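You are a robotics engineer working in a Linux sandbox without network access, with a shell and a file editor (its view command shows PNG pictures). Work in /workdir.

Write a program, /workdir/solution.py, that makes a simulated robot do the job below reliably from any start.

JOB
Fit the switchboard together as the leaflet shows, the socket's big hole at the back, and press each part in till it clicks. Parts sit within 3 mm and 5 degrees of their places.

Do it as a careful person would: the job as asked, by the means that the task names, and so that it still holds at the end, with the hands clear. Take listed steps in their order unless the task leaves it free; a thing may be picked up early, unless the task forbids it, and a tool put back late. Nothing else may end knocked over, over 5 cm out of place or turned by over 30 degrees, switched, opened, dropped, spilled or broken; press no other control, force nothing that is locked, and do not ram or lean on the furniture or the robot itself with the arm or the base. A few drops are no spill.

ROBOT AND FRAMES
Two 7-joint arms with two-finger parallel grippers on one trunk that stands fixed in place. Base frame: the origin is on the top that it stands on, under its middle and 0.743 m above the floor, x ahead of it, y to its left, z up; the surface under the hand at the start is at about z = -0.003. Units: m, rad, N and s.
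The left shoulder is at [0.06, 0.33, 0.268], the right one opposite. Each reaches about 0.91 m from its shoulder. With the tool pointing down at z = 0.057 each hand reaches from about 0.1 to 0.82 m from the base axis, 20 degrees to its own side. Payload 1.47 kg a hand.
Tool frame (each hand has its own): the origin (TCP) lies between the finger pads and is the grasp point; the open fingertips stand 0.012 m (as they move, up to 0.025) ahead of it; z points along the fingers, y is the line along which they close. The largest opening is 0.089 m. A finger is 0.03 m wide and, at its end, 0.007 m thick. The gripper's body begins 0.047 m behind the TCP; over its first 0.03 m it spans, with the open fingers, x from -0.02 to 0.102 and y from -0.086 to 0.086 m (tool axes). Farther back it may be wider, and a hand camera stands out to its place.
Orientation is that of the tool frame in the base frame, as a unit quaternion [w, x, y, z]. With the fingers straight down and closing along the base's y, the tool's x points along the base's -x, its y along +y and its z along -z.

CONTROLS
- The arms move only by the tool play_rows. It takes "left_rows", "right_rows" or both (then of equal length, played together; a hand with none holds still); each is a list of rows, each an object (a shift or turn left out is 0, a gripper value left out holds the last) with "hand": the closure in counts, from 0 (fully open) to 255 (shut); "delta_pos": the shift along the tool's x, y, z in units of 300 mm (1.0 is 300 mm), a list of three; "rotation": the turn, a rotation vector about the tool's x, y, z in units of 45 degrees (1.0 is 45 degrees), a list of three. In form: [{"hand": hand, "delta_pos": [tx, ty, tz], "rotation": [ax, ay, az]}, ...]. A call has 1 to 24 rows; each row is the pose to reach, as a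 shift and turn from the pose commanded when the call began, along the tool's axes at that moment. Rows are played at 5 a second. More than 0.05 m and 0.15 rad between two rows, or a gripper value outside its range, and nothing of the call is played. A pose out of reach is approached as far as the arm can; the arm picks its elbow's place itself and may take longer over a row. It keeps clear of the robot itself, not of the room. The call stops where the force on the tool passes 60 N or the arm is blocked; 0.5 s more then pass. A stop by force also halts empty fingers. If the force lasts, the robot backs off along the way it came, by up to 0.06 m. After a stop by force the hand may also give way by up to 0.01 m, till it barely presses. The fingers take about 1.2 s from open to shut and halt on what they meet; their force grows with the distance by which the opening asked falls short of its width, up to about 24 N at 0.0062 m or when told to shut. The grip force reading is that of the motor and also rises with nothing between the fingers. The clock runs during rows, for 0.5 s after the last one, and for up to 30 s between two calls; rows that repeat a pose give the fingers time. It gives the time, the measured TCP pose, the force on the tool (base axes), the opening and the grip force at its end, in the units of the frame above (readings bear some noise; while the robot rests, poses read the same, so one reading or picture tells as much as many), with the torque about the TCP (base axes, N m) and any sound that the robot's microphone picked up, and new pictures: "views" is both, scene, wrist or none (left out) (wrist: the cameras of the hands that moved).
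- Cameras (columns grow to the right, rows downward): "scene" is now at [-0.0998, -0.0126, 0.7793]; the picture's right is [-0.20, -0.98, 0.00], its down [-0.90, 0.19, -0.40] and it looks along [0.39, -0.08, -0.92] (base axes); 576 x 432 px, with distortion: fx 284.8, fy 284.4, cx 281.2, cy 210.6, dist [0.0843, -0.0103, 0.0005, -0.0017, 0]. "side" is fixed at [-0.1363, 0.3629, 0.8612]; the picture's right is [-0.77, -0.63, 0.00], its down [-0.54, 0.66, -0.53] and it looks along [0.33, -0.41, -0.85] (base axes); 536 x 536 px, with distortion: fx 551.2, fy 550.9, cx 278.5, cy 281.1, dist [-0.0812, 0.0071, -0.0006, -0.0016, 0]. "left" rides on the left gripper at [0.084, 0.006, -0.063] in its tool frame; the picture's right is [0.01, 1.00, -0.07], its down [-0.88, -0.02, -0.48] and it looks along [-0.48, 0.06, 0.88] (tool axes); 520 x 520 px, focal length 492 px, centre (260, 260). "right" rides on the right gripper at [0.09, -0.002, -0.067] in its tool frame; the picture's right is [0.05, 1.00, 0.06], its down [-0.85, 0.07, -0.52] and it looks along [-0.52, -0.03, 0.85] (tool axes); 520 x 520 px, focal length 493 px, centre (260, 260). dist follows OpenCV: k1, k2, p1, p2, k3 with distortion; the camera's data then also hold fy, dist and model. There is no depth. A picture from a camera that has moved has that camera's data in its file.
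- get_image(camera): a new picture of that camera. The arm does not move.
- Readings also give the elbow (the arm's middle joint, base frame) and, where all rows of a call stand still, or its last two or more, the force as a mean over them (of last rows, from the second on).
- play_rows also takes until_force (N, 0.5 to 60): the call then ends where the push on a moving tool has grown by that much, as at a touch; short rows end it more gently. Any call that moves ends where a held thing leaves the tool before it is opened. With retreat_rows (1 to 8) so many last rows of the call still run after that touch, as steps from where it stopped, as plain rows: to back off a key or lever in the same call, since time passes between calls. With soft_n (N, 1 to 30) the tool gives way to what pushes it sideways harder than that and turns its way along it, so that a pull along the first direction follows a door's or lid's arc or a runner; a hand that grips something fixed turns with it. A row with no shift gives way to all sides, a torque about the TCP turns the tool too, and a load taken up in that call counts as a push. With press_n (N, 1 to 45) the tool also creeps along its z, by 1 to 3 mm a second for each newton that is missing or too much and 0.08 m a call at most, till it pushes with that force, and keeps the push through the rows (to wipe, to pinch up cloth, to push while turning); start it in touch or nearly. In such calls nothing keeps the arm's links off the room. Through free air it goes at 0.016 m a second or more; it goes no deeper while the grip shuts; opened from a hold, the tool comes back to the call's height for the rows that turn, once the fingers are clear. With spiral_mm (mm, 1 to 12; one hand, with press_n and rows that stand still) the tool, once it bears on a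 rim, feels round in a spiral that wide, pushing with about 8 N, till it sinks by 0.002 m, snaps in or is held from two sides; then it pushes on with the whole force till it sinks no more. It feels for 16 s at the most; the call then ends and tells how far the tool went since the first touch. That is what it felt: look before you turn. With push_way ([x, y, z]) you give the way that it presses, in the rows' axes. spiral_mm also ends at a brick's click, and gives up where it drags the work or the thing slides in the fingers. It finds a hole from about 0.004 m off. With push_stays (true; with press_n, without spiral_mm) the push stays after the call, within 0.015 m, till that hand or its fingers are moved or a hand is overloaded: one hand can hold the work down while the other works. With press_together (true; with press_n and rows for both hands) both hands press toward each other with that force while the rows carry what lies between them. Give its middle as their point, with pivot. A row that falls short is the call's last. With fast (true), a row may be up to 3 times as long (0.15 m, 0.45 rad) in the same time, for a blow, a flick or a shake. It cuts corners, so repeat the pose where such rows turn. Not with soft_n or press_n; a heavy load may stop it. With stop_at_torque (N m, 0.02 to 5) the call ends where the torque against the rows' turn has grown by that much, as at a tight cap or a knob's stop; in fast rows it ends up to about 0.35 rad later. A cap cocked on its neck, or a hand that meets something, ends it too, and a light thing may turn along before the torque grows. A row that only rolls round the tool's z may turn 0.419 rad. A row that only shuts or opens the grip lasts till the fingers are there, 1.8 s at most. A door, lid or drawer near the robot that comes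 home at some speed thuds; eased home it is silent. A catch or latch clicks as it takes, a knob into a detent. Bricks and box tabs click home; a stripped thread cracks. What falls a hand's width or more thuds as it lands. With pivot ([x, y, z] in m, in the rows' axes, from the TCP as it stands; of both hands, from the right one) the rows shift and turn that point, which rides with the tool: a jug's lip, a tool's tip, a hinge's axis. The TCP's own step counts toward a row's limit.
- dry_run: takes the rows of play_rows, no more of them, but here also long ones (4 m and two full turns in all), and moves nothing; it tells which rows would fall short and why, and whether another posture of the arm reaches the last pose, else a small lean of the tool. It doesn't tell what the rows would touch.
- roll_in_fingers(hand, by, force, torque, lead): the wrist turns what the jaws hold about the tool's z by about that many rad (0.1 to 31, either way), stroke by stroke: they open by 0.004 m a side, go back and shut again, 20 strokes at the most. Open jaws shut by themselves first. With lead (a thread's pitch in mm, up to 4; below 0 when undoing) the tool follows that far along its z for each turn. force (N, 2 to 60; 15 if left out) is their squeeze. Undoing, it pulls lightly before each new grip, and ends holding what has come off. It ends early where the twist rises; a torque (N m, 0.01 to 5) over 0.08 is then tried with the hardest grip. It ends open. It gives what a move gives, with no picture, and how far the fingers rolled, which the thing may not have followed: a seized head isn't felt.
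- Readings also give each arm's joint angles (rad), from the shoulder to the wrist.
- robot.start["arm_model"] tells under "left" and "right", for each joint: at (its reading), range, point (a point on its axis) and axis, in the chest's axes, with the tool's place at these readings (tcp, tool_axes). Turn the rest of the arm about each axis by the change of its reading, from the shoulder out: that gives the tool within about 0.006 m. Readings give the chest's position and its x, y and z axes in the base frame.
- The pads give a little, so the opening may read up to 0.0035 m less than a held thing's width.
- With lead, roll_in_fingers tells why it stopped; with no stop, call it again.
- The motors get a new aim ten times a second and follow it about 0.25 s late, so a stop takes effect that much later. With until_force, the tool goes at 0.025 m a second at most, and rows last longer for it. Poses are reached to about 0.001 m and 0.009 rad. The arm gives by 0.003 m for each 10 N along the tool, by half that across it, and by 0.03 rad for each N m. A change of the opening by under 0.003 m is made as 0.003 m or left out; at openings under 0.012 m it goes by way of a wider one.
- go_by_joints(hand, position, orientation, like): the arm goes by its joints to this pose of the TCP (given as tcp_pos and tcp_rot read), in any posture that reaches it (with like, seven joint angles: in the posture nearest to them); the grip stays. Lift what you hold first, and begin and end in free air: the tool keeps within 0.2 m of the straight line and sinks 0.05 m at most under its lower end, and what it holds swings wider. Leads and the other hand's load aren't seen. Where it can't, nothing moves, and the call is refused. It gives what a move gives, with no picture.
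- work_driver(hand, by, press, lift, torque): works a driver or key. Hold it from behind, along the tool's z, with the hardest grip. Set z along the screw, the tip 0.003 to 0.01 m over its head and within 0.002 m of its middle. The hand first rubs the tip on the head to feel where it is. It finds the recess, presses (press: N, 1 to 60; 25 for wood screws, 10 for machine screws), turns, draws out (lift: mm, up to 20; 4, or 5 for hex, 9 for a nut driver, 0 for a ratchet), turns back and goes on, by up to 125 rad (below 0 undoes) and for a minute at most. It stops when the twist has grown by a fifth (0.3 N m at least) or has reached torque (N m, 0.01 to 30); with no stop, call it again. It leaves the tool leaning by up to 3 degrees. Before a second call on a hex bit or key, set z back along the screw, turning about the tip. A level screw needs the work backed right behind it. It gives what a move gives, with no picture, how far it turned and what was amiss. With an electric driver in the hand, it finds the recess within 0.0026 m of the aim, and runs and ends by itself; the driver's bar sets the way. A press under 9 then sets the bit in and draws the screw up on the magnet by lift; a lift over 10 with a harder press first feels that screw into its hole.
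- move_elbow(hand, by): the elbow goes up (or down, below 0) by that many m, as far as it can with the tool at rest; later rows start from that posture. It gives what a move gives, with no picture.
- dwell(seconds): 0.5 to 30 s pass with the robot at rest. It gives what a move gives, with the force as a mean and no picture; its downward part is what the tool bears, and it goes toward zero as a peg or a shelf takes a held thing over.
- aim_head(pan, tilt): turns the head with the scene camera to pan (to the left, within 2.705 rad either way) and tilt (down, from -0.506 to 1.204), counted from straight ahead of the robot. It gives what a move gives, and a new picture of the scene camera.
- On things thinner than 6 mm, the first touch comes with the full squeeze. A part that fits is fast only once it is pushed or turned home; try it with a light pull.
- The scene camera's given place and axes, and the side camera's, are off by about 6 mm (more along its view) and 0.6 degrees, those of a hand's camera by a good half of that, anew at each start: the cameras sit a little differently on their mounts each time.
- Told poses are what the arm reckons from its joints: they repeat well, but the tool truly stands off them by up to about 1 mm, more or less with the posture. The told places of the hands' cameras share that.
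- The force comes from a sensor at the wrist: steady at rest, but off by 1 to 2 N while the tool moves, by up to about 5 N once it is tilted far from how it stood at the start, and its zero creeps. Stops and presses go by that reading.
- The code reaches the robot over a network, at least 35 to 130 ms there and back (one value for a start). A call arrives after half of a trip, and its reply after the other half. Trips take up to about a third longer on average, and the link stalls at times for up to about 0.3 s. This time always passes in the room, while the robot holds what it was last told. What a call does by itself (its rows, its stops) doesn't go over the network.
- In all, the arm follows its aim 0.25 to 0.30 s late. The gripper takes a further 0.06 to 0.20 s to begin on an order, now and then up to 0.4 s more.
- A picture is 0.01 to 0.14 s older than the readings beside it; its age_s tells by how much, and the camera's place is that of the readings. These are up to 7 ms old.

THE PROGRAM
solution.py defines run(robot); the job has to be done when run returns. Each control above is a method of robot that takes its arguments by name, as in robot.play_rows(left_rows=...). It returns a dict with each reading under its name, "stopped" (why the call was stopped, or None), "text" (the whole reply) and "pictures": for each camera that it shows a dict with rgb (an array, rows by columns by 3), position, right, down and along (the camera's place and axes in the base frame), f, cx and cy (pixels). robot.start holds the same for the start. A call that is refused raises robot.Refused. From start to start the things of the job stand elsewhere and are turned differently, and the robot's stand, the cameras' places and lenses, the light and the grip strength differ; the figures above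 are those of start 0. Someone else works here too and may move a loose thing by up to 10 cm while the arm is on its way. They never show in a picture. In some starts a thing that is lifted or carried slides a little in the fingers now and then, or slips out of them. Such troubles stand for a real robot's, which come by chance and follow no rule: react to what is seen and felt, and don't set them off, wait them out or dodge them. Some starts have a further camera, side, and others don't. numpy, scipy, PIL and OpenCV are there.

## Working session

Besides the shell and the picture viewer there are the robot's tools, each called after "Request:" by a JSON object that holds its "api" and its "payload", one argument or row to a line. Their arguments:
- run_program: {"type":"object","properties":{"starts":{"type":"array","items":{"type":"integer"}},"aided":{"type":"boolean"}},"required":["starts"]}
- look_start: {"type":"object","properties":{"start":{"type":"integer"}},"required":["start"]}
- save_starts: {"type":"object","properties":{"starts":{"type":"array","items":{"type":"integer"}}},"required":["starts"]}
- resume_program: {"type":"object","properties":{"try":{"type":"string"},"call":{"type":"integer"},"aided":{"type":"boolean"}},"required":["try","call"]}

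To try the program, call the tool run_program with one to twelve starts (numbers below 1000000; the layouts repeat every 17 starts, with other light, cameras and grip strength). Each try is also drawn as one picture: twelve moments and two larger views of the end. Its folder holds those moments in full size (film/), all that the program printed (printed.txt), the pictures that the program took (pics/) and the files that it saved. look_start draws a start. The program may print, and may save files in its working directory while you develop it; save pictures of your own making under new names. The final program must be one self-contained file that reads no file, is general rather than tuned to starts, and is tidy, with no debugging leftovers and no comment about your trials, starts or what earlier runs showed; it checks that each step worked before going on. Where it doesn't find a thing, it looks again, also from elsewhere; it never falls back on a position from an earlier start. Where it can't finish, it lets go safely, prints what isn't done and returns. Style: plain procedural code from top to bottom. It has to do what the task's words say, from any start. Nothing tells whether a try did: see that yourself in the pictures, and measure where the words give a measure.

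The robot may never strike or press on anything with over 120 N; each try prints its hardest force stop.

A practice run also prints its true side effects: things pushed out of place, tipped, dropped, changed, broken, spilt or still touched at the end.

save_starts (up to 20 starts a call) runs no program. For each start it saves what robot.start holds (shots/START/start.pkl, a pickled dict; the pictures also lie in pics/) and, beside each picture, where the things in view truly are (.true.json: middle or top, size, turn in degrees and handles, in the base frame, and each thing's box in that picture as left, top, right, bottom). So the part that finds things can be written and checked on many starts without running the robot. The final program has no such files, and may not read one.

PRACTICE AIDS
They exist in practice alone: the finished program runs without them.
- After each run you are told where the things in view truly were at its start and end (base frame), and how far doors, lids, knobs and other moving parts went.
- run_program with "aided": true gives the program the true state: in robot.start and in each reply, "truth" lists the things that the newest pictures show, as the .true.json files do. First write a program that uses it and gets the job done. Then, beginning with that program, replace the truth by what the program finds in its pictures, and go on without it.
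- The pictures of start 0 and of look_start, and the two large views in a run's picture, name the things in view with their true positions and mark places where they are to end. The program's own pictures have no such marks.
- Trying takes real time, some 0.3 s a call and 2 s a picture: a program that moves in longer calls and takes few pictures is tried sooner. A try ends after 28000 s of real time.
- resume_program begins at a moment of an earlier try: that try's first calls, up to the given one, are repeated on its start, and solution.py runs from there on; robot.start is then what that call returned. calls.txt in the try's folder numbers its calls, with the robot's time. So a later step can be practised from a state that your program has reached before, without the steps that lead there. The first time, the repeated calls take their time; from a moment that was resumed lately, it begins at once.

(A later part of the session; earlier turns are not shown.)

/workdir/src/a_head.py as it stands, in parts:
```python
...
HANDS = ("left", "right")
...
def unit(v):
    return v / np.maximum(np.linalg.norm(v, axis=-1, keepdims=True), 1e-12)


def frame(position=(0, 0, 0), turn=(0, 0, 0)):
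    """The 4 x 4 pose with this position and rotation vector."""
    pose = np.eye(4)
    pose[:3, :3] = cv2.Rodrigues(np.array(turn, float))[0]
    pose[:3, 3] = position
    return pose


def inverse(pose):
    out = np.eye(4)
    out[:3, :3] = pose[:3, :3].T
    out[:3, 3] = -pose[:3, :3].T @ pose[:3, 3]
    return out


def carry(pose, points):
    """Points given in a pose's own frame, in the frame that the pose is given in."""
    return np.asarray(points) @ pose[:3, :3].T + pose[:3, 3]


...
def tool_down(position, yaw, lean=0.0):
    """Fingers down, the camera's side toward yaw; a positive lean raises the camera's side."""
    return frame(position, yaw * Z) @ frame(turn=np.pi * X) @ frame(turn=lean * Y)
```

```bash
cd /workdir && cat > t1.py <<'EOF'
exec(open('src/a_head.py').read()+open('src/b_kin.py').read())
import pickle
np.set_printoptions(precision=4,suppress=True,linewidth=150)
for s in (0,9):
    d=pickle.load(open(f'shots/{s}/start.pkl','rb'))
    for h in HANDS:
        m=d['arm_model'][h]; q=np.array(m['at'])
        T=np.eye(4)
        print(h)
        for p,a,qq in zip(m['point'],m['axis'],q):
            print(carry(T,p),T[:3,:3]@a)
            T=T@frame(p,-qq*unit(np.array(a)))@frame(-np.array(p))
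        print(carry(T,m['tcp']),(T[:3,:3]@np.array(m['tool_axes']).T).T.ravel())
EOF
python3 t1.py
```

```text
left
[0.06 0.33 0.  ] [ 0.  0. -1.]
[0.06 0.33 0.  ] [0. 1. 0.]
[0.0601 0.33   0.293 ] [-0. -0. -1.]
[0.1126 0.33   0.2931] [0. 1. 0.]
[0.0352 0.33   0.6356] [-0.0001 -0.     -1.    ]
[0.0352 0.33   0.6356] [ 0.0001  1.     -0.    ]
[-0.0409  0.33    0.7326] [-0.0002 -0.0001 -1.    ]
[-0.0409  0.33    0.8824] [-1.      0.0001  0.0002 -0.0001 -1.      0.0001  0.0002  0.0001  1.    ]
right
[ 0.06 -0.33  0.  ] [0. 0. 1.]
[ 0.06 -0.33  0.  ] [-0.0001  1.      0.    ]
[ 0.06  -0.33   0.293] [-0.0001  0.      1.    ]
[ 0.1125 -0.33    0.2931] [-0.0001  1.     -0.    ]
[ 0.035  -0.33    0.6356] [-0.0001  0.0001  1.    ]
[ 0.035  -0.33    0.6356] [-0.  1.  0.]
[-0.041  -0.33    0.7326] [-0.0001  0.      1.    ]
[-0.041  -0.33    0.8824] [-1.      0.0001 -0.0001 -0.0001 -1.      0.     -0.0001  0.      1.    ]
left
[0.06 0.33 0.  ] [ 0.  0. -1.]
[0.06 0.33 0.  ] [-0.0001  1.      0.    ]
[0.06  0.33  0.293] [ 0.0001  0.     -1.    ]
[0.1125 0.3299 0.293 ] [-0.0001  1.     -0.    ]
[0.0349 0.33   0.6356] [ 0.0001 -0.     -1.    ]
[0.0349 0.33   0.6356] [-0.0001  1.     -0.    ]
[-0.0411  0.33    0.7325] [ 0.0002 -0.     -1.    ]
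[-0.0412  0.33    0.8823] [-1.     -0.0002 -0.0002  0.0002 -1.      0.     -0.0002  0.      1.    ]
right
[ 0.06 -0.33  0.  ] [0. 0. 1.]
[ 0.06 -0.33  0.  ] [0.0001 1.     0.    ]
[ 0.06  -0.33   0.293] [0. 0. 1.]
[ 0.1125 -0.33    0.293 ] [0.0001 1.     0.0001]
[ 0.035  -0.33    0.6355] [ 0.0001 -0.0001  1.    ]
[ 0.035  -0.33    0.6355] [0.0001 1.     0.0001]
[-0.041  -0.3301  0.7325] [ 0.0001 -0.0002  1.    ]
[-0.041  -0.3302  0.8823] [-1.      0.0001  0.0001 -0.0001 -1.     -0.0002  0.0001 -0.0002  1.    ]
```

```bash
cd /workdir && cat > src/b_kin.py <<'EOF'
# ---------------------------------------------------------------- the arms' kinematics
# All is reckoned for the right arm; the left one is its mirror image at the same joint readings.

SHOULDER = np.array([0.06, -0.33, 0.2678])
JOINT_LOW = np.array([-3.054, -2.024, -3.054, -0.052, -3.054, -1.658, -3.054])
JOINT_HIGH = np.array([3.054, 2.059, 3.054, 3.159, 3.054, 3.106, 3.054])
LINKS = np.array([SHOULDER, [0, 0, 0], [0, 0, 0.293], [0.0525, 0, 0],
                  [-0.0775, 0, 0.3425], [0, 0, 0], [-0.076, 0, 0.097]])
TOOL = frame(0.1498 * Z, np.pi * Z)
MIRROR = {"right": np.eye(4), "left": np.diag([1.0, -1, 1, 1])}


def joint_turns(joint, angles):
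    """Joints 0, 2, 4 and 6 turn about z, the others about y."""
    a, b = (2, 0) if joint % 2 else (0, 1)
    out = np.tile(np.eye(4), (len(angles), 1, 1))
    out[:, a, a] = out[:, b, b] = np.cos(angles)
    out[:, b, a] = np.sin(angles)
    out[:, a, b] = -out[:, b, a]
    return out


def link_frames(postures):
    """The frames of the right arm's seven links; the last one is the tool frame."""
    frames, pose = [], np.eye(4)
    for joint, angles in enumerate(np.atleast_2d(postures).T):
        pose = pose @ frame(LINKS[joint]) @ joint_turns(joint, angles)
        frames.append(pose)
    frames[-1] = pose @ TOOL
    return frames


def tool_poses(hand, postures):
    return MIRROR[hand] @ link_frames(postures)[-1] @ MIRROR[hand]


def postures_for(hand, pose, spare=0.08):
    """The postures that reach a tool pose, sampled along the last joint."""
    q7 = np.tile(np.arange(-3.0, 3.01, 0.03), 2)
    flipped = np.arange(len(q7)) >= len(q7) // 2
    link = MIRROR[hand] @ pose @ MIRROR[hand] @ inverse(TOOL) @ joint_turns(6, -q7) @ frame(-LINKS[6])
    home = np.einsum("nji,nj->ni", link[:, :3, :3], SHOULDER - link[:, :3, 3])
    upper, fore = LINKS[2] + LINKS[3], LINKS[4]
    with np.errstate(invalid="ignore", divide="ignore"):
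        bend = ((home ** 2).sum(1) - upper @ upper - fore @ fore) / (2 * np.sqrt(upper @ upper * (fore @ fore)))
        q4 = np.arccos(bend) + np.arctan2(upper[0], upper[2]) - np.arctan2(fore[0], fore[2])
        across, _, along = (-upper @ joint_turns(3, q4)[:, :3, :3] - fore).T
        q5 = np.arcsin(-home[:, 1] / across)
    q5 = np.where(flipped, np.pi - q5, q5)
    q6 = np.arctan2(across * np.cos(q5), along) - np.arctan2(home[:, 0], home[:, 2])
    link, q4, q5, q6, q7 = (a[np.isfinite(q6)] for a in (link, q4, q5, q6, q7))
    for joint, angles in ((5, q6), (4, q5), (3, q4)):
        link = link @ joint_turns(joint, -angles) @ frame(-LINKS[joint])
    q1 = np.arctan2(link[:, 1, 2], link[:, 0, 2])
    q2 = np.arccos(np.clip(link[:, 2, 2], -1, 1))
    q3 = np.arctan2(link[:, 2, 1], -link[:, 2, 0])
    found = np.vstack([np.c_[q1, q2, q3, q4, q5, q6, q7], np.c_[q1 + np.pi, -q2, q3 + np.pi, q4, q5, q6, q7]])
    found = (found + np.pi) % (2 * np.pi) - np.pi
    return found[((found > JOINT_LOW + spare) & (found < JOINT_HIGH - spare)).all(1)]


EOF
cat > t1.py <<'EOF'
exec(open('src/a_head.py').read()+open('src/b_kin.py').read())
import pickle,time
np.set_printoptions(precision=4,suppress=True,linewidth=150)
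for s in (0,9,13):
    d=pickle.load(open(f'shots/{s}/start.pkl','rb'))
    for h in HANDS:
        m=d['arm_model'][h]; q=np.array(m['at'])
        T=tool_poses(h,q)[0]
        t=time.time();Q=postures_for(h,T);t=time.time()-t
        print(T[:3,3],d[h+'_tcp_pos'],len(Q),abs(Q-q).max(1).min(),abs(tool_poses(h,Q)-T).max(),t)
EOF
python3 t1.py
cat src/a_head.py src/b_kin.py > solution.py; cat >> solution.py <<'EOF'
import pickle,time
S={}
LOG=[]
NOM=np.array([0.8,-0.3,0,2.1,0,1.3,0])
def quat(T):
    q=Rotation.from_matrix(T[:3,:3]).as_quat(); return [float(q[3]),*map(float,q[:3])]
def go(robot,h,T):
    Q=postures_for(h,T)
    if not len(Q): print('none'); return False
    q=Q[np.argmin(((Q-NOM)**2*[.1,.3,1,0,1,.3,0.01]).sum(1))]
    t=time.time()
    try: r=robot.go_by_joints(hand=h,position=T[:3,3].tolist(),orientation=quat(T),like=q.tolist())
    except robot.Refused as e: print('REF',h,T[:3,3].round(3),q.round(2),e); return False
    print(h,r['time'],round(time.time()-t,1),T[:3,3].round(3),((r[h+'_tcp_pos']-T[:3,3])*1000).round(1),q.round(2),(r[h+'_joint angles']-q).round(2),r['stopped'])
    S['r']=r
    return True
def pic(robot,c):
    p=robot.get_image(camera=c)['pictures'][c]
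    LOG.append((c,p,{k:v for k,v in S['r'].items() if k!='pictures'}))
def run(robot):
    S['r']=robot.start
    def look(h,tgt,dist,yaw,tilt,more=False):
        T=tool_down([0,0,0],yaw,tilt); c=np.array([0.09,0,-0.067]); a=np.array([-0.62,0,0.78])
        T[:3,3]=np.array(tgt)-T[:3,:3]@(c+a*dist)
        if go(robot,h,T):
            pic(robot,h)
            if more: pic(robot,'scene'); pic(robot,'side')
    go(robot,'right',tool_down([0.33,-0.33,0.35],0))
    look('left',[0.23,0.14,0],0.4,0,0.6,1)
    for yaw in (0,1,2,-2,-1):
        look('left',[0.226,0.136,0.01],0.17,yaw,0.2,yaw in(0,2))
    look('left',[0.248,0.171,0.01],0.16,1.57,-0.3,1)
    look('left',[0.204,0.102,0.01],0.16,-2.3,-0.3)
    look('left',[0.204,0.102,0.01],0.16,0.8,-0.3)
    look('left',[0.23,0.14,0],0.3,0,0.6)
    for yaw in (0,1,2,-0.8):
        look('left',[0.039,0.151,0.01],0.17,yaw,0.0,yaw==0)
    look('left',[0.23,0.14,0],0.3,0,0.6)
    look('left',[-0.05,0,0.1],0.4,0.5,-0.4,1)
    look('left',[-0.05,0,0.3],0.4,0.5,-0.8,1)
    look('left',[-0.05,0,0.55],0.4,0.5,-0.9,1)
    go(robot,'left',tool_down([0.33,0.33,0.35],0))
    look('right',[-0.05,0,0.3],0.4,0.,-0.8,1)
    look('right',[-0.05,0,0.3],0.4,-0.8,-0.8,1)
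    look('right',[0.25,-0.3,0],0.3,0,0.6)
    for yaw,t in ((0.4,0.),(0.4,-0.3),(1.2,0),(2,0.2),(-1.2,0.2),(-2.5,0)):
        look('right',[0.254,-0.33,0.01],0.165,yaw,t,t<0)
    look('right',[0.338,-0.273,0.01],0.16,-1.57,-0.3,1)
    look('right',[0.25,-0.2,0],0.3,0,0.6)
    for yaw,t in ((0.,0.5),(0,-0.2),(1.2,0.4),(2.4,0.4),(-1.2,0.4)):
        look('right',[0.2,-0.093,0.03],0.22,yaw,t,t<0)
    look('right',[0.25,-0.2,0],0.3,0,0.)
    for c in range(0,256,32):
        c=min(c+31,255) if c>220 else c
        S['r']=r=robot.play_rows(right_rows=[dict(hand=c)]*2)
        print(c,r['right_finger_gap'],r['right_finger_force'],r['time'])
        pic(robot,'right')
    pickle.dump(LOG,open('log.pkl','wb'))
EOF
```

```text
[0.3755 0.1112 0.3136] [0.3754, 0.1111, 0.3136] 206 0.01834142560862173 1.2546387540002257e-15 0.0007665157318115234
[ 0.4311 -0.1666  0.2766] [0.4311, -0.1663, 0.277] 199 0.00647197018459611 1.7789589246142157e-15 0.00046515464782714844
[ 0.4626 -0.0206  0.2973] [0.4627, -0.0204, 0.2975] 136 0.061597383176874576 1.584019374001322e-15 0.0004265308380126953
[ 0.187  -0.71    0.3071] [0.1873, -0.71, 0.3072] 198 0.03610714231748191 1.5591369341427797e-15 0.00044083595275878906
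[0.1862 0.71   0.3516] [0.1864, 0.7099, 0.352] 161 0.012738023055439918 1.7626958920269331e-15 0.00046443939208984375
[0.3885 0.0468 0.3313] [0.3887, 0.0468, 0.3316] 154 0.08456276431498029 2.391018156036595e-15 0.0003464221954345703
```

Request:
{"api": "run_program", "payload": {
  "starts": [0],
  "aided": true
}}

```text
start 0: the program ran to its end; ended at 95 s after 103 calls; force stops 0; side effects: none; picture: runs/003_start0/film.png
truly, at the start (base frame, m): switchboard back middle [0.183, -0.093, 0.014], turned 93.0 degrees; socket module middle [0.046, -0.096, 0.013], turned -156.0 degrees; switch module middle [0.039, 0.151, 0.009], turned 133.0 degrees; switch module middle [0.254, -0.33, 0.009], turned 23.0 degrees; pilot light module middle [0.204, 0.102, 0.008], turned -133.0 degrees; dimmer module middle [0.248, 0.171, 0.009], turned -90.0 degrees; cover plate middle [0.287, -0.093, 0.002], turned -92.0 degrees; dimmer knob middle [0.338, -0.273, 0.005], turned -95.0 degrees; switchboard leaflet middle [0.509, -0.1, 0.132], turned -92.0 degrees; green ledger middle [0.355, 0.419, 0.021], turned -50.0 degrees
truly, at the end (base frame, m): switchboard back middle [0.183, -0.093, 0.014], turned 93.0 degrees; socket module middle [0.046, -0.096, 0.013], turned -156.0 degrees; switch module middle [0.039, 0.151, 0.009], turned 133.0 degrees; switch module middle [0.201, -0.346, 0.009], turned 24.0 degrees; pilot light module middle [0.204, 0.102, 0.008], turned -133.0 degrees; dimmer module middle [0.248, 0.171, 0.009], turned -90.0 degrees; cover plate middle [0.287, -0.093, 0.002], turned -92.0 degrees; dimmer knob middle [0.338, -0.273, 0.005], turned -95.0 degrees; switchboard leaflet middle [0.509, -0.1, 0.132], turned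 -92.0 degrees; green ledger middle [0.355, 0.419, 0.021], turned -50.0 degrees; black ledger middle [0.351, -0.617, 0.102], turned -83.0 degrees
0.357] [-0.   0.9 -0.5] [ 0.77  0.05 -0.05  1.71  0.54  1.98  0.78] [-0.09  0.    0.1   0.   -0.   -0.    0.  ] None
right 50.2 1.1 [ 0.149 -0.205  0.357] [-0.1 -0.5 -0.9] [ 0.44 -0.98 -0.31  2.52  0.47  1.93  1.2 ] [-0.02  0.    0.    0.    0.01  0.   -0.01] None
REF right [ 0.235 -0.3    0.192] [ 1.59 -1.13 -0.15  3.07  2.36 -1.27 -1.35] it found no way there; nothing moved
right 52.8 1.5 [ 0.265 -0.325  0.072] [-0.   0.2 -0.1] [ 0.7  -1.   -0.95  3.08 -0.92  1.04  0.24] [-0.04  0.04  0.05  0.01  0.05 -0.04 -0.04] None
right 54.5 1.1 [ 0.282 -0.318  0.065] [ 0.6  0.4 -0.3] [ 0.19 -0.3  -0.07  2.85 -0.13  0.89 -0.18] [-0.    0.01  0.   -0.    0.   -0.    0.  ] None
right 56.6 1.1 [ 0.258 -0.319  0.072] [ 0.4  0.1 -0.3] [ 0.84 -1.22 -1.1   3.07 -1.08  1.25 -0.42] [-0.02  0.03  0.02  0.    0.01 -0.03 -0.01] None
right 59.7 1.6 [ 0.254 -0.33   0.073] [-0.5 -0.3 -0. ] [-0.32 -0.68  0.21  3.08  0.39  0.88 -2.43] [ 0.04  0.01 -0.05  0.   -0.04 -0.01  0.03] None
REF right [ 0.254 -0.33   0.073] [ 1.86 -0.71 -1.23  2.88  2.05 -1.01 -0.36] it found no way there; nothing moved
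REF right [ 0.244 -0.337  0.072] [-1.01 -1.9   1.31  3.08  1.34  1.92  1.56] it found no way there; nothing moved
right 64.7 2.7 [ 0.338 -0.299  0.062] [-0.7 -0.2 -0.1] [ 0.21 -0.29 -0.27  2.9   0.41  0.58  1.17] [-0.02 -0.    0.02  0.01  0.01 -0.   -0.01] None
right 67.5 1.8 [ 0.235 -0.2    0.192] [-0.2  0.6  0.2] [ 2.03 -1.68 -0.49  3.08 -1.08  1.95  1.83] [-0.12  0.05  0.04  0.01  0.04 -0.11 -0.06] None
right 69.5 1.2 [ 0.191 -0.093  0.144] [ 0.2  0.1 -0.1] [ 1.11 -0.74  0.32  2.98 -0.39  0.81  1.62] [ 0.03  0.01 -0.03 -0.   -0.03  0.    0.03] None
right 71.5 1.0 [ 0.266 -0.093  0.123] [ 0.8  0.4 -0.2] [ 0.78 -0.26 -0.01  2.61  0.17  0.94  0.66] [-0.01  0.01  0.01 -0.    0.    0.   -0.  ] None
REF right [ 0.201 -0.091  0.144] [ 0.45 -1.13  0.72  3.08  1.03  0.9  -0.87] it found no way there; nothing moved
right 75.3 2.2 [ 0.199 -0.092  0.144] [ 0.2  0.1 -0.2] [ 0.98 -0.58 -0.21  2.85  0.36  0.91 -1.83] [ 0.01 -0.   -0.01  0.   -0.01 -0.01  0.  ] None
right 81.1 3.6 [ 0.201 -0.095  0.144] [ 0.3 -0.2 -0.3] [ 1.11 -0.31  0.12  2.6  -0.24  1.17  2.55] [-0.06 -0.01  0.05  0.    0.02 -0.01 -0.02] None
right 84.3 1.8 [ 0.346 -0.2    0.167] [-0.3 -0.1 -0.2] [ 0.48 -0.46 -0.05  2.67 -0.03  0.94  0.45] [ 0.01 -0.   -0.01  0.   -0.01 -0.    0.01] None
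0 0.0888 0.1 85.3
32 0.0781 0.1 86.8
64 0.0669 0.1 88.3
96 0.056 0.0 89.7
128 0.044 0.0 91.2
160 0.0328 0.0 92.5
192 0.0221 0.1 93.7
255 0.0 19.7 95.4
```

```bash
cd /workdir; cut -c1-200 runs/003_start0/printed.txt | head -22; cat > sheet.py <<'EOF'
import cv2,numpy as np
def sheet(ims,name,cols=3,size=None):
    if size: ims=[cv2.resize(i,size,interpolation=cv2.INTER_AREA if i.shape[1]>size[0] else cv2.INTER_CUBIC) for i in ims]
    h=max(i.shape[0] for i in ims); w=max(i.shape[1] for i in ims)
    rows=(len(ims)+cols-1)//cols
    out=np.zeros((rows*h,cols*w,3),np.uint8)
    for k,i in enumerate(ims):
        if i.ndim==2: i=np.dstack([i]*3)
        out[k//cols*h:k//cols*h+i.shape[0],k%cols*w:k%cols*w+i.shape[1]]=i
    cv2.imwrite('/workdir/v/'+name+'.png',out[...,::-1])
EOF
python3 -c "
import pickle
from sheet import *
L=pickle.load(open('runs/003_start0/log.pkl','rb'))
print([(i,l[0][:2]) for i,l in enumerate(L)])
W=[l[1]['rgb'][::-1,::-1] for l in L if l[0]=='left']
sheet(W[1:9]+W[10:14],'a',4,(390,390))
W=[l[1]['rgb'][::-1,::-1] for l in L if l[0]=='left'][14:]+[l[1]['rgb'][::-1,::-1] for l in L if l[0]=='right'][:2]
sheet(W,'b',3)
"
```

```text
right 3.7 2.1 [ 0.33 -0.33  0.35] [0.1 0.2 0.3] [ 0.12 -0.71 -0.08  2.29 -0.05  1.56  0.06] [ 0.01 -0.   -0.    0.   -0.01 -0.    0.01] None
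left 8.6 2.9 [0.222 0.14  0.291] [ 0.1  0.2 -0.3] [ 0.98 -1.14  0.28  2.79 -0.3   1.22  1.2 ] [-0.03 -0.01  0.02  0.    0.03 -0.01 -0.02] None
left 10.3 1.0 [0.228 0.136 0.077] [ 0.   0.9 -0.3] [ 0.84 -0.57  0.13  3.07 -0.18  0.52  1.11] [ 0.    0.   -0.01 -0.   -0.01  0.    0.01] None
left 12.4 1.1 [0.227 0.138 0.077] [-0.1  0.1 -0.5] [ 0.85 -0.41  0.13  2.92 -0.2   0.72  2.13] [-0.03 -0.    0.04  0.    0.02 -0.01 -0.01] None
left 14.2 1.0 [0.225 0.138 0.077] [ 0.1 -0.1  0. ] [ 0.88 -0.31  0.01  2.82 -0.06  0.83  2.94] [-0.05  0.    0.05 -0.    0.02  0.   -0.02] None
left 20.0 3.0 [0.225 0.134 0.077] [-0.4  0.3 -0.4] [ 0.9  -0.53 -0.17  3.03  0.2   0.58 -1.41] [ 0.02 -0.   -0.02 -0.   -0.02 -0.    0.01] None
REF left [0.227 0.134 0.077] [ 0.33 -0.75  0.78  3.08  0.93  0.63 -0.75] it found no way there; nothing moved
REF left [0.248 0.197 0.062] [-0.46 -1.15  1.13  3.07  1.39  1.31  1.08] it found no way there; nothing moved
left 21.7 0.8 [0.187 0.083 0.062] [-0.7 -0.3  0. ] [ 1.2  -0.2   0.05  2.79 -0.37  0.74 -0.75] [-0.03  0.    0.03 -0.    0.01  0.   -0.  ] None
left 24.7 1.7 [0.222 0.121 0.062] [-0.   0.  -0.3] [ 0.91 -0.35 -0.17  2.95  0.44  0.59  1.17] [-0.05  0.    0.06 -0.    0.04  0.01 -0.02] None
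left 26.5 1.0 [0.215 0.14  0.192] [ 0.6  0.4 -0. ] [ 1.09 -1.12  0.3   3.05 -0.35  1.02  1.41] [-0.02 -0.01  0.02  0.    0.03 -0.01 -0.03] None
left 32.1 3.2 [0.054 0.151 0.076] [-0.2 -0.2 -0.4] [-0.06 -1.01  1.2   2.89 -2.07 -1.12 -2.94] [ 0.03  0.1  -0.02 -0.02 -0.05  0.09  0.06] None
REF left [0.047 0.164 0.076] [ 0.03 -0.98  1.15  2.93 -2.11 -1.08 -1.89] it found no way there; nothing moved
REF left [0.033 0.165 0.076] [ 0.11 -1.    1.15  2.93 -2.1  -1.1  -0.81] it found no way there; nothing moved
REF left [0.05  0.14  0.076] [ 0.74 -1.56  1.2   3.07  1.2   1.58 -0.  ] it found no way there; nothing moved
left 38.0 3.3 [0.215 0.14  0.192] [-0.3 -0.4  0.3] [ 1.09 -1.12  0.3   3.05 -0.35  1.02  1.41] [-0.02 -0.01  0.03  0.    0.03 -0.01 -0.02] None
left 39.5 0.9 [0.161 0.116 0.264] [-0.1 -0.1 -0.3] [ 0.94 -0.82 -0.14  2.63  0.29  1.43  1.29] [ 0.03 -0.   -0.02  0.   -0.01 -0.01  0.01] None
left 41.0 2.7 [0.201 0.137 0.357] [ 0.1 -0.  -0.3] [ 0.57 -0.54 -0.2   2.28  0.54  1.88  0.96] [ 0.02 -0.01 -0.02  0.   -0.01 -0.01  0.01] None
left 43.4 1.4 [0.205 0.139 0.579] [0.5 0.  0.7] [ 2.28 -1.12 -0.7   1.64  0.06  1.87  2.25] [-0.43  0.34 -0.11 -0.03  0.34  0.11 -0.39] None
left 46.4 1.8 [0.33 0.33 0.35] [-0.2  0.  -0.2] [ 0.12 -0.71 -0.08  2.29 -0.05  1.56  0.06] [-0.01  0.    0.01  0.    0.   -0.   -0.  ] None
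right 48.1 1.1 [0.236 0.    0.357] [-0.   0.9 -0.5] [ 0.77  0.05 -0.05  1.71  0.54  1.98  0.78] [-0.09  0.    0.1   0.   -0.   -0.    0.  ] None
right 50.2 1.1 [ 0.149 -0.205  0.357] [-0.1 -0.5 -0.9] [ 0.44 -0.98 -0.31  2.52  0.47  1.93  1.2 ] [-0.02  0.    0.    0.    0.01  0.   -0.01] None
[(0, 'le'), (1, 'sc'), (2, 'si'), (3, 'le'), (4, 'sc'), (5, 'si'), (6, 'le'), (7, 'le'), (8, 'sc'), (9, 'si'), (10, 'le'), (11, 'le'), (12, 'le'), (13, 'le'), (14, 'le'), (15, 'sc'), (16, 'si'), (17, 'le'), (18, 'le'), (19, 'sc'), (20, 'si'), (21, 'le'), (22, 'sc'), (23, 'si'), (24, 'le'), (25, 'sc'), (26, 'si'), (27, 'ri'), (28, 'sc'), (29, 'si'), (30, 'ri'), (31, 'sc'), (32, 'si'), (33, 'ri'), (34, 'ri'), (35, 'sc'), (36, 'si'), (37, 'ri'), (38, 'ri'), (39, 'ri'), (40, 'sc'), (41, 'si'), (42, 'ri'), (43, 'ri'), (44, 'ri'), (45, 'sc'), (46, 'si'), (47, 'ri'), (48, 'ri'), (49, 'ri'), (50, 'ri'), (51, 'ri'), (52, 'ri'), (53, 'ri'), (54, 'ri'), (55, 'ri'), (56, 'ri'), (57, 'ri')]
```

View /workdir/v/a.png

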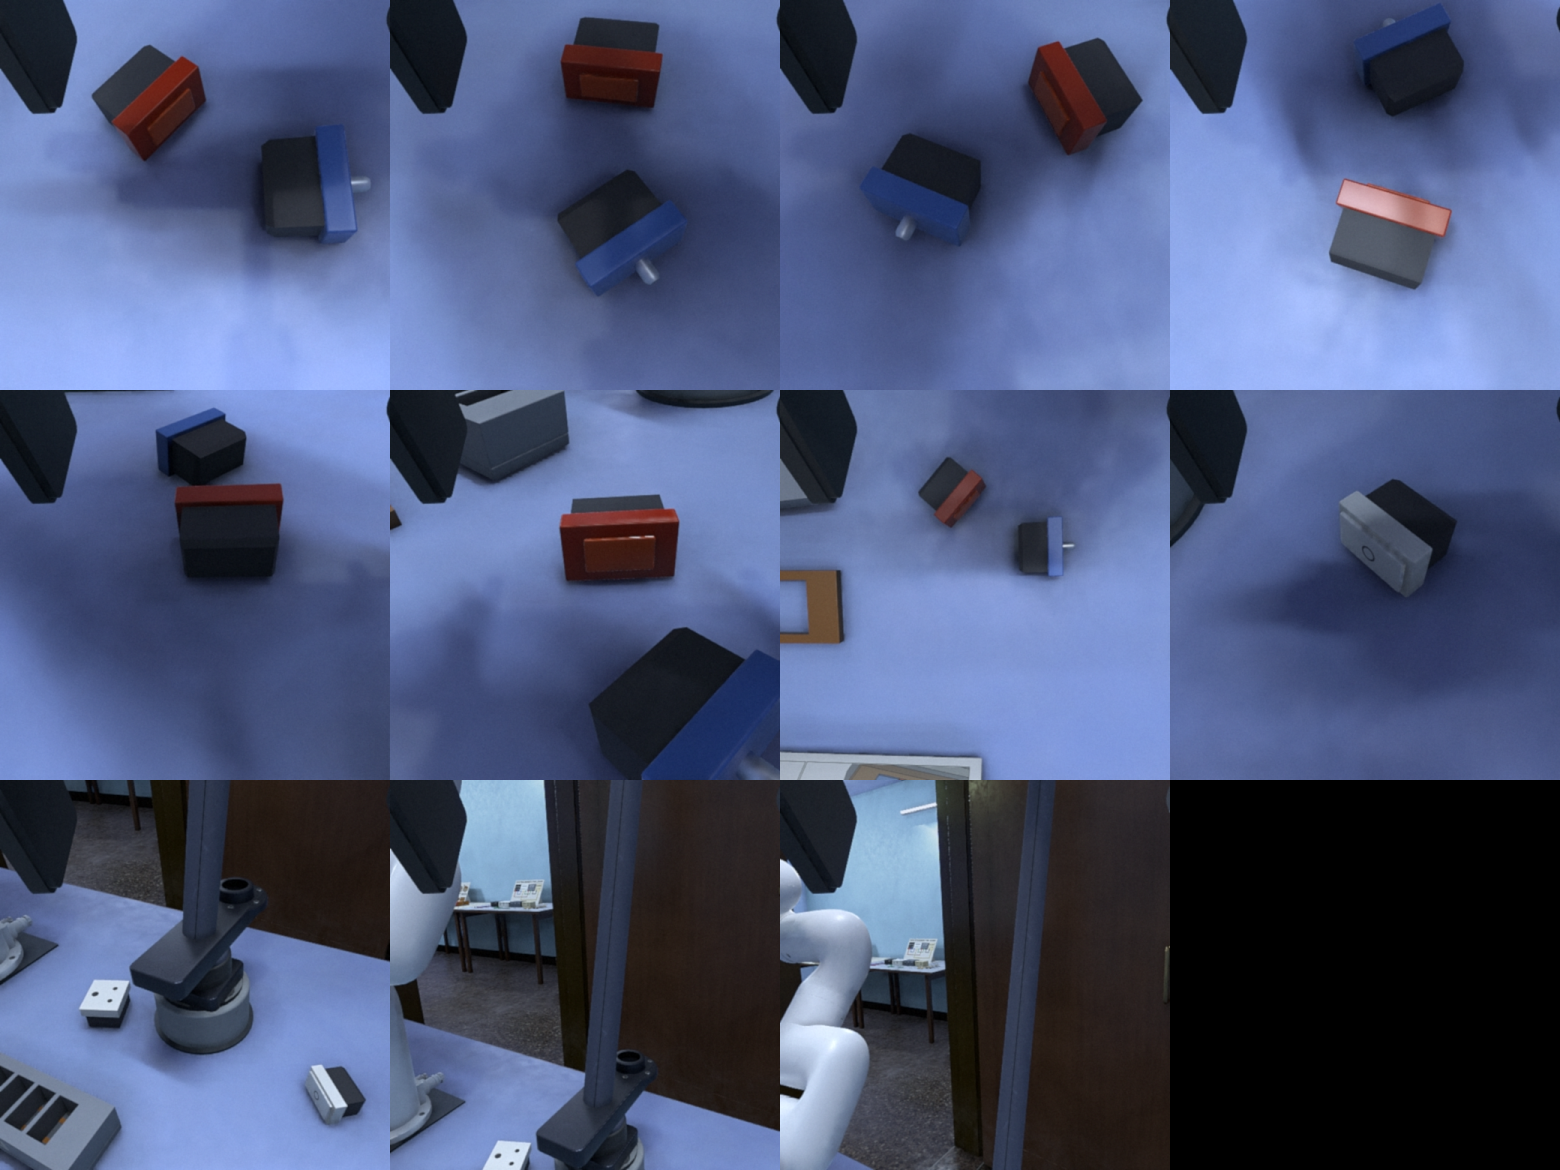

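View /workdir/v/b.png

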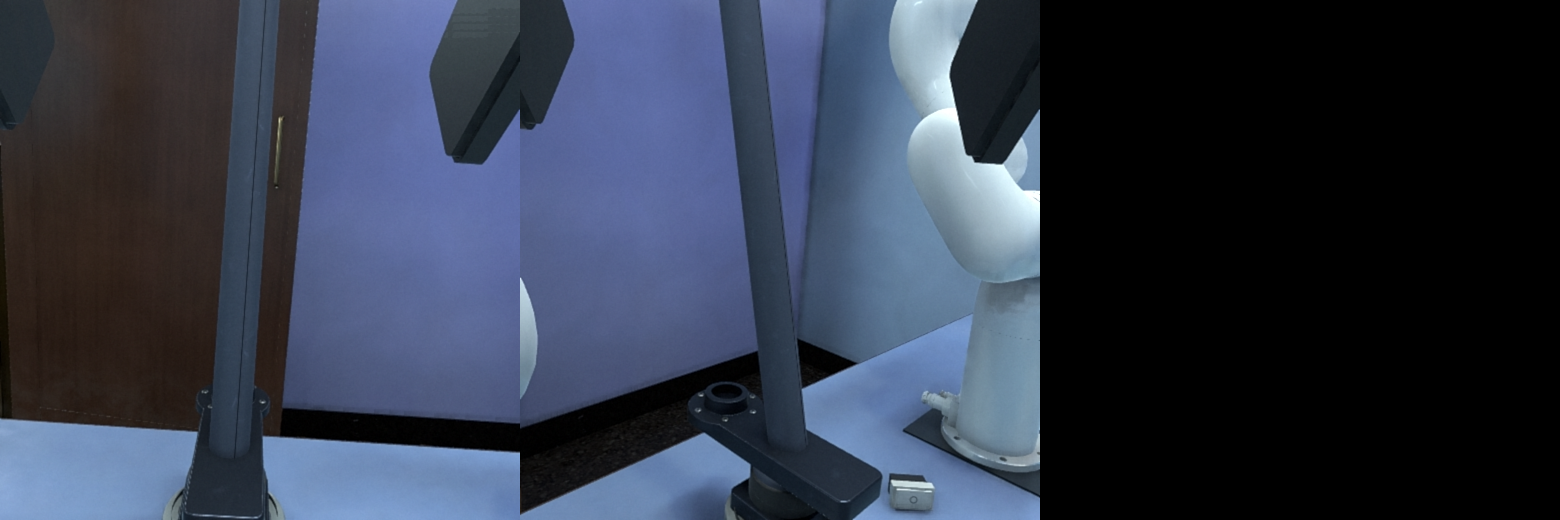

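```bash
cd /workdir; cat > truth.py <<'EOF'
import json,pickle,glob,numpy as np
def things(s):
    seen={}
    for f in glob.glob(f'/workdir/shots/{s}/pics/*.true.json'):
        for t in json.load(open(f))['things']: seen[(t['name'],tuple(t['centre']))]=t
    return list(seen.values())
EOF
python3 -c "
import pickle
from sheet import *
from truth import *
L=pickle.load(open('runs/003_start0/log.pkl','rb'))
def c(i,x,y,r=100): return cv2.resize(np.uint8(255*(L[i][1]['rgb'][::-1,::-1][max(y-r,0):y+r,max(x-r,0):x+r]/255)**.7),None,fx=2,fy=2,interpolation=cv2.INTER_CUBIC)
sheet([c(3,410,240),c(6,310,310),c(10,295,310),c(11,265,190),c(12,305,200),c(14,300,200),c(30,390,470,50),c(39,250,200)]+[L[i][1]['rgb'][::-1,::-1][:400,60:460] for i in (33,34,54,57)],'a',4)
for s in range(17):
    T=things(s); out=[]
    for o in T:
        if 'ledger' in o['name'] or 'leaflet' in o['name']:
            a=np.radians(o['yaw']); R=np.array([[np.cos(a),np.sin(a)],[-np.sin(a),np.cos(a)]])
            sz=np.array(o['size'][:2])/2
            if o['tilt']==90: sz=np.array([.08,.08])
            d=[(round(np.linalg.norm(np.maximum(abs(R@(np.array(t['centre'][:2])-o['centre'][:2]))-sz,0)),3),t['name'][:9]) for t in T if 'ledger' not in t['name'] and 'leaflet' not in t['name']]
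            out.append((o['name'][-7:],o['tilt'],float(min(d)[0]),min(d)[1]))
    print(s,sorted(out))
"
```

```text
0 [(' ledger', 180, 0.144, 'dimmer mo'), ('leaflet', 0, 0.067, 'dimmer kn')]
1 [(' ledger', 0, 0.176, 'socket mo'), (' ledger', 180, 0.174, 'pilot lig'), ('leaflet', 0, 0.069, 'cover pla')]
2 [(' ledger', 90, 0.073, 'switch mo'), ('leaflet', 0, 0.024, 'dimmer kn')]
3 [(' ledger', 0, 0.215, 'pilot lig'), ('leaflet', 0, 0.055, 'cover pla')]
4 [(' ledger', 0, 0.241, 'dimmer mo'), (' ledger', 0, 0.286, 'socket mo'), ('leaflet', 0, 0.077, 'cover pla')]
5 [(' ledger', 0, 0.053, 'dimmer kn'), ('leaflet', 0, 0.046, 'pilot lig')]
6 [('leaflet', 0, 0.044, 'switch mo')]
7 [(' ledger', 0, 0.14, 'dimmer mo'), ('leaflet', 0, 0.063, 'cover pla')]
8 [(' ledger', 90, 0.168, 'pilot lig'), ('leaflet', 0, 0.073, 'cover pla')]
9 [(' ledger', 90, 0.116, 'switch mo'), (' ledger', 90, 0.237, 'dimmer mo'), ('leaflet', 0, 0.06, 'cover pla')]
10 [(' ledger', 90, 0.167, 'cover pla'), ('leaflet', 0, 0.139, 'dimmer mo')]
11 [(' ledger', 180, 0.088, 'switch mo'), ('leaflet', 0, 0.099, 'switch mo')]
12 [(' ledger', 0, 0.118, 'socket mo'), (' ledger', 90, 0.242, 'pilot lig'), ('leaflet', 0, 0.071, 'socket mo')]
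13 [('leaflet', 0, 0.069, 'cover pla')]
14 [(' ledger', 90, 0.105, 'socket mo'), ('leaflet', 0, 0.08, 'cover pla')]
15 [(' ledger', 0, 0.225, 'switch mo'), (' ledger', 90, 0.182, 'dimmer kn'), ('leaflet', 0, 0.065, 'dimmer mo')]
16 [(' ledger', 0, 0.221, 'pilot lig'), ('leaflet', 0, 0.098, 'dimmer kn')]
```

View /workdir/v/a.png

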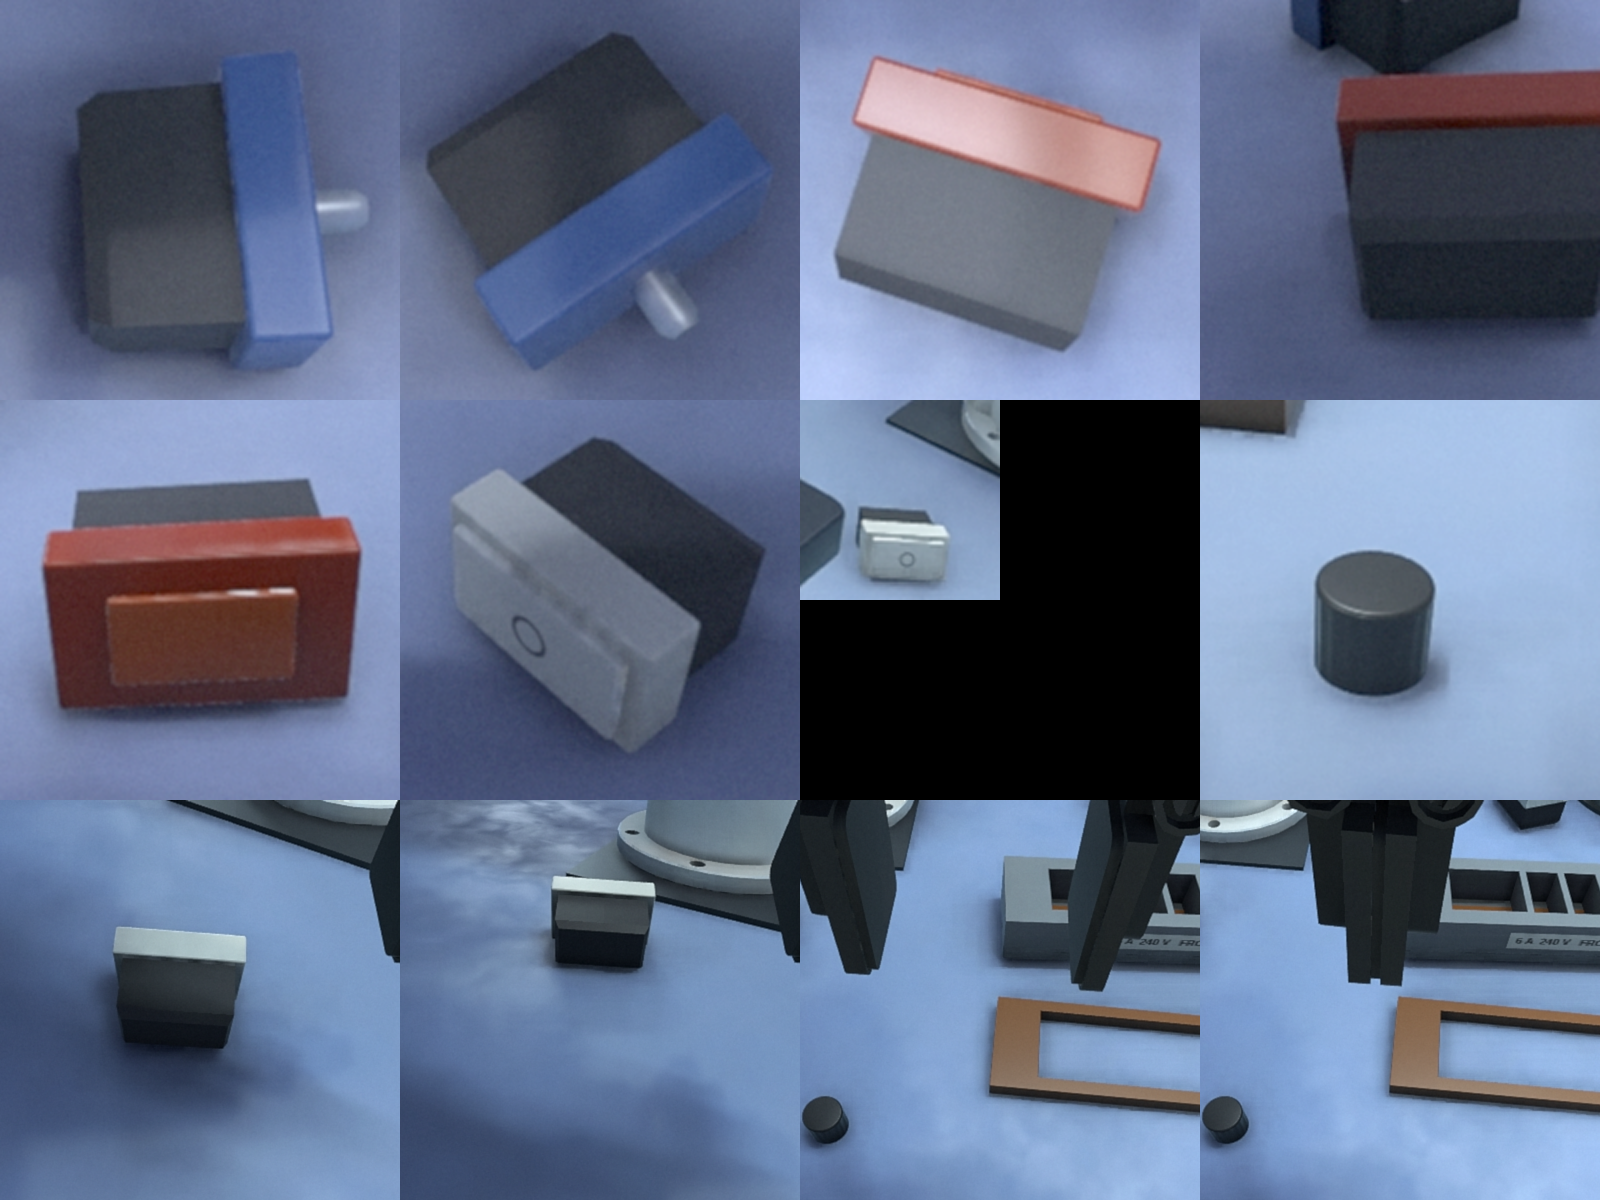

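```bash
cd /workdir; cat > src/c_shapes.py <<'EOF'
# ---------------------------------------------------------------- shapes
# A shape is made of convex solids; a solid of the stuff "hole" is cut out of the others.

def loft(rings, stuff, smooth=False):
    """A convex solid through rings of corners that are stacked along z."""
    rings = np.array(rings, float) * MM
    levels, count = rings.shape[:2]
    faces = [np.array([rings[i, k], rings[i, (k + 1) % count], rings[i + 1, (k + 1) % count], rings[i + 1, k]])
             for i in range(levels - 1) for k in range(count)] + [rings[0, ::-1], rings[-1]]
    normals = unit(np.array([np.cross(f[1] - f[0], f[2] - f[1]) for f in faces]))
    edges = []
    for i, k in itertools.product(range(levels), range(count)):
        below = (i - 1) * count + k if i else -2
        above = i * count + k if i < levels - 1 else -1
        edges.append((rings[i, k], rings[i, (k + 1) % count], normals[below], normals[above], 0 < i < levels - 1))
        if i < levels - 1:
            edges.append((rings[i, k], rings[i + 1, k], normals[above], normals[i * count + (k - 1) % count], smooth))
    return {"stuff": stuff, "corners": rings.reshape(-1, 3), "faces": faces, "edges": edges, "normals": normals,
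            "offsets": np.array([n @ f[0] for n, f in zip(normals, faces)])}


def oblong(length, width, z, x=0.0, y=0.0):
    return [[x + i * length / 2, y + j * width / 2, z] for i, j in ((-1, -1), (1, -1), (1, 1), (-1, 1))]


def block(length, width, low, high, stuff, x=0.0, y=0.0):
    return loft([oblong(length, width, z, x, y) for z in (low, high)], stuff)


def drum(levels, stuff, x=0.0, y=0.0):
    angles = np.linspace(0, 2 * np.pi, 24, endpoint=False)
    return loft([[[x + r * np.cos(a), y + r * np.sin(a), z] for a in angles] for r, z in levels], stuff, True)


def shape_of(solids, step=1.5 * MM):
    """Solids with points along their edges."""
    rows = []
    for solid in solids:
        for a, b, first, second, faint in solid["edges"]:
            count = max(1, round(np.linalg.norm(b - a) / step))
            rows += [(a + (b - a) * (k + 0.5) / count, unit(b - a), first, second, faint) for k in range(count)]
    shape = dict(zip(("points", "tangents", "first", "second", "faint"), map(np.array, zip(*rows))))
    shape["solids"] = solids
    shape["corners"] = np.vstack([s["corners"] for s in solids if s["stuff"] != "hole"])
    return shape


def passage(solid, starts, ends):
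    """Where each line enters and leaves a solid, as shares of the way from its start to its end."""
    room = solid["offsets"] - starts @ solid["normals"].T
    rate = (ends - starts) @ solid["normals"].T
    rate = np.where(np.abs(rate) < 1e-12, 1e-12, rate)
    share = room / rate
    return np.where(rate < 0, share, 0).max(1).clip(0, None), np.where(rate > 0, share, 1).min(1).clip(None, 1)


def hidden(solids, points, eye):
    """Which points the solids hide from the eye."""
    share = np.zeros(len(points))
    for solid in solids:
        enter, leave = passage(solid, points, eye)
        share += (leave - enter).clip(0, None) * (-1 if solid["stuff"] == "hole" else 1)
    return share * np.linalg.norm(eye - points, axis=1) > 0.2 * MM


EOF
cat > dev.py <<'EOF'
import pickle,json,glob,time,sys
exec(''.join(open(f).read() for f in sorted(glob.glob('/workdir/src/*.py'))))
from sheet import sheet
from truth import things
np.set_printoptions(precision=4,suppress=True,linewidth=170)
def loadpic(f):
    d=json.load(open(f[:-4]+'.json')); d['rgb']=cv2.imread(f)[...,::-1].copy(); return d
EOF
cat > t2.py <<'EOF'
from dev import *
# size ratios from the told sizes
D={}
for s in range(17):
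    for t in things(s):
        if 'ledger' not in t['name'] and 'leaf' not in t['name']: D.setdefault(t['name'],{})[s]=t['size']
L=np.array([D['switchboard back'][s][0] for s in range(17)])
for n,d in D.items():
    A=np.array([d[s] for s in range(17)])
    print(n,(A/L[:,None]).mean(0)*200,((A-.0005)/(L[:,None]+.0005)).max(0)*200,((A+.0005)/(L[:,None]-.0005)).min(0)*200)
for s in range(17):
    print([np.array(t['size'])/t['size'][0] for t in things(s) if 'leaf' in t['name']],end='')
# rectified top of the back
p=loadpic('runs/002_start0/pics/003_right.png')
T=frame([.183,-.093,.031],np.radians(93)*Z)
gx,gy=np.meshgrid(np.arange(-110,110,.05),np.arange(-40,40,.05))
P=carry(T,np.c_[gx.ravel(),gy.ravel(),0*gx.ravel()]*MM)-p['position']
u=P@p['right']/(P@p['along'])*p['f']+p['cx'];v=P@p['down']/(P@p['along'])*p['f']+p['cy']
I=cv2.remap(p['rgb'].astype('f4'),u.reshape(gx.shape).astype('f4'),v.reshape(gx.shape).astype('f4'),cv2.INTER_CUBIC)
from scipy.signal import find_peaks
g=np.linalg.norm(ndimage.gaussian_filter1d(I[760:840].mean(0),5,axis=0,order=1),axis=1);print('\n',gx[0][find_peaks(g,.6)[0]])
g=np.linalg.norm(ndimage.gaussian_filter1d(I[:,1200:1300].mean(1),5,axis=0,order=1),axis=1);print(gy[:,0][find_peaks(g,.6)[0]])
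EOF
python3 t2.py
```

```text
switchboard back [200.      58.8795  33.7278] [199.022   58.5752  33.5917] [200.9828  59.0078  33.7802]
socket module [48.8915 42.1109 31.5669] [48.564  41.9619 31.4214] [49.0956 42.2392 31.6354]
switch module [24.0388 42.1109 33.7278] [23.9609 41.9619 33.5917] [24.1287 42.2392 33.7802]
pilot light module [24.0388 42.1109 33.1683] [23.9609 41.9619 33.0623] [24.1287 42.2392 33.2481]
dimmer module [24.0388 42.1109 40.509 ] [23.9609 41.9619 40.399 ] [24.1287 42.2392 40.6015]
cover plate [200.      58.8795   9.3736] [199.022   58.5752   9.291 ] [200.9828  59.0078   9.5238]
dimmer knob [18.928  18.928  15.8459] [18.8295 18.8295 15.7182] [19.0736 19.0736 15.8568]
[array([1.    , 0.4577, 0.6315])][array([1.    , 0.4573, 0.6327])][array([1.    , 0.4591, 0.6322])][array([1.    , 0.4592, 0.6313])][array([1.    , 0.4593, 0.6321])][array([1.    , 0.4585, 0.6317])][array([1.    , 0.4577, 0.6318])][array([1.    , 0.4586, 0.6316])][array([1.    , 0.4574, 0.6302])][array([1.    , 0.4584, 0.6318])][array([1.    , 0.4587, 0.6335])][array([1.    , 0.4592, 0.6317])][array([1.    , 0.4593, 0.6321])][array([1.    , 0.4587, 0.6311])][array([1.    , 0.4595, 0.6329])][array([1.    , 0.4582, 0.6301])][array([1.    , 0.4602, 0.6324])]
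 [-99.5  -97.2  -96.5  -68.9  -62.85 -23.4  -19.35 -17.5    1.5    5.    21.35  23.8   26.15  29.85  42.35  44.1   46.55  51.05  54.6   65.35  66.8   69.2   70.3   75.85
 103.05 103.95]
[-27.15 -16.4  -10.95  -4.95  -0.85  12.45  16.5   19.35  20.55  31.55  33.  ]
```

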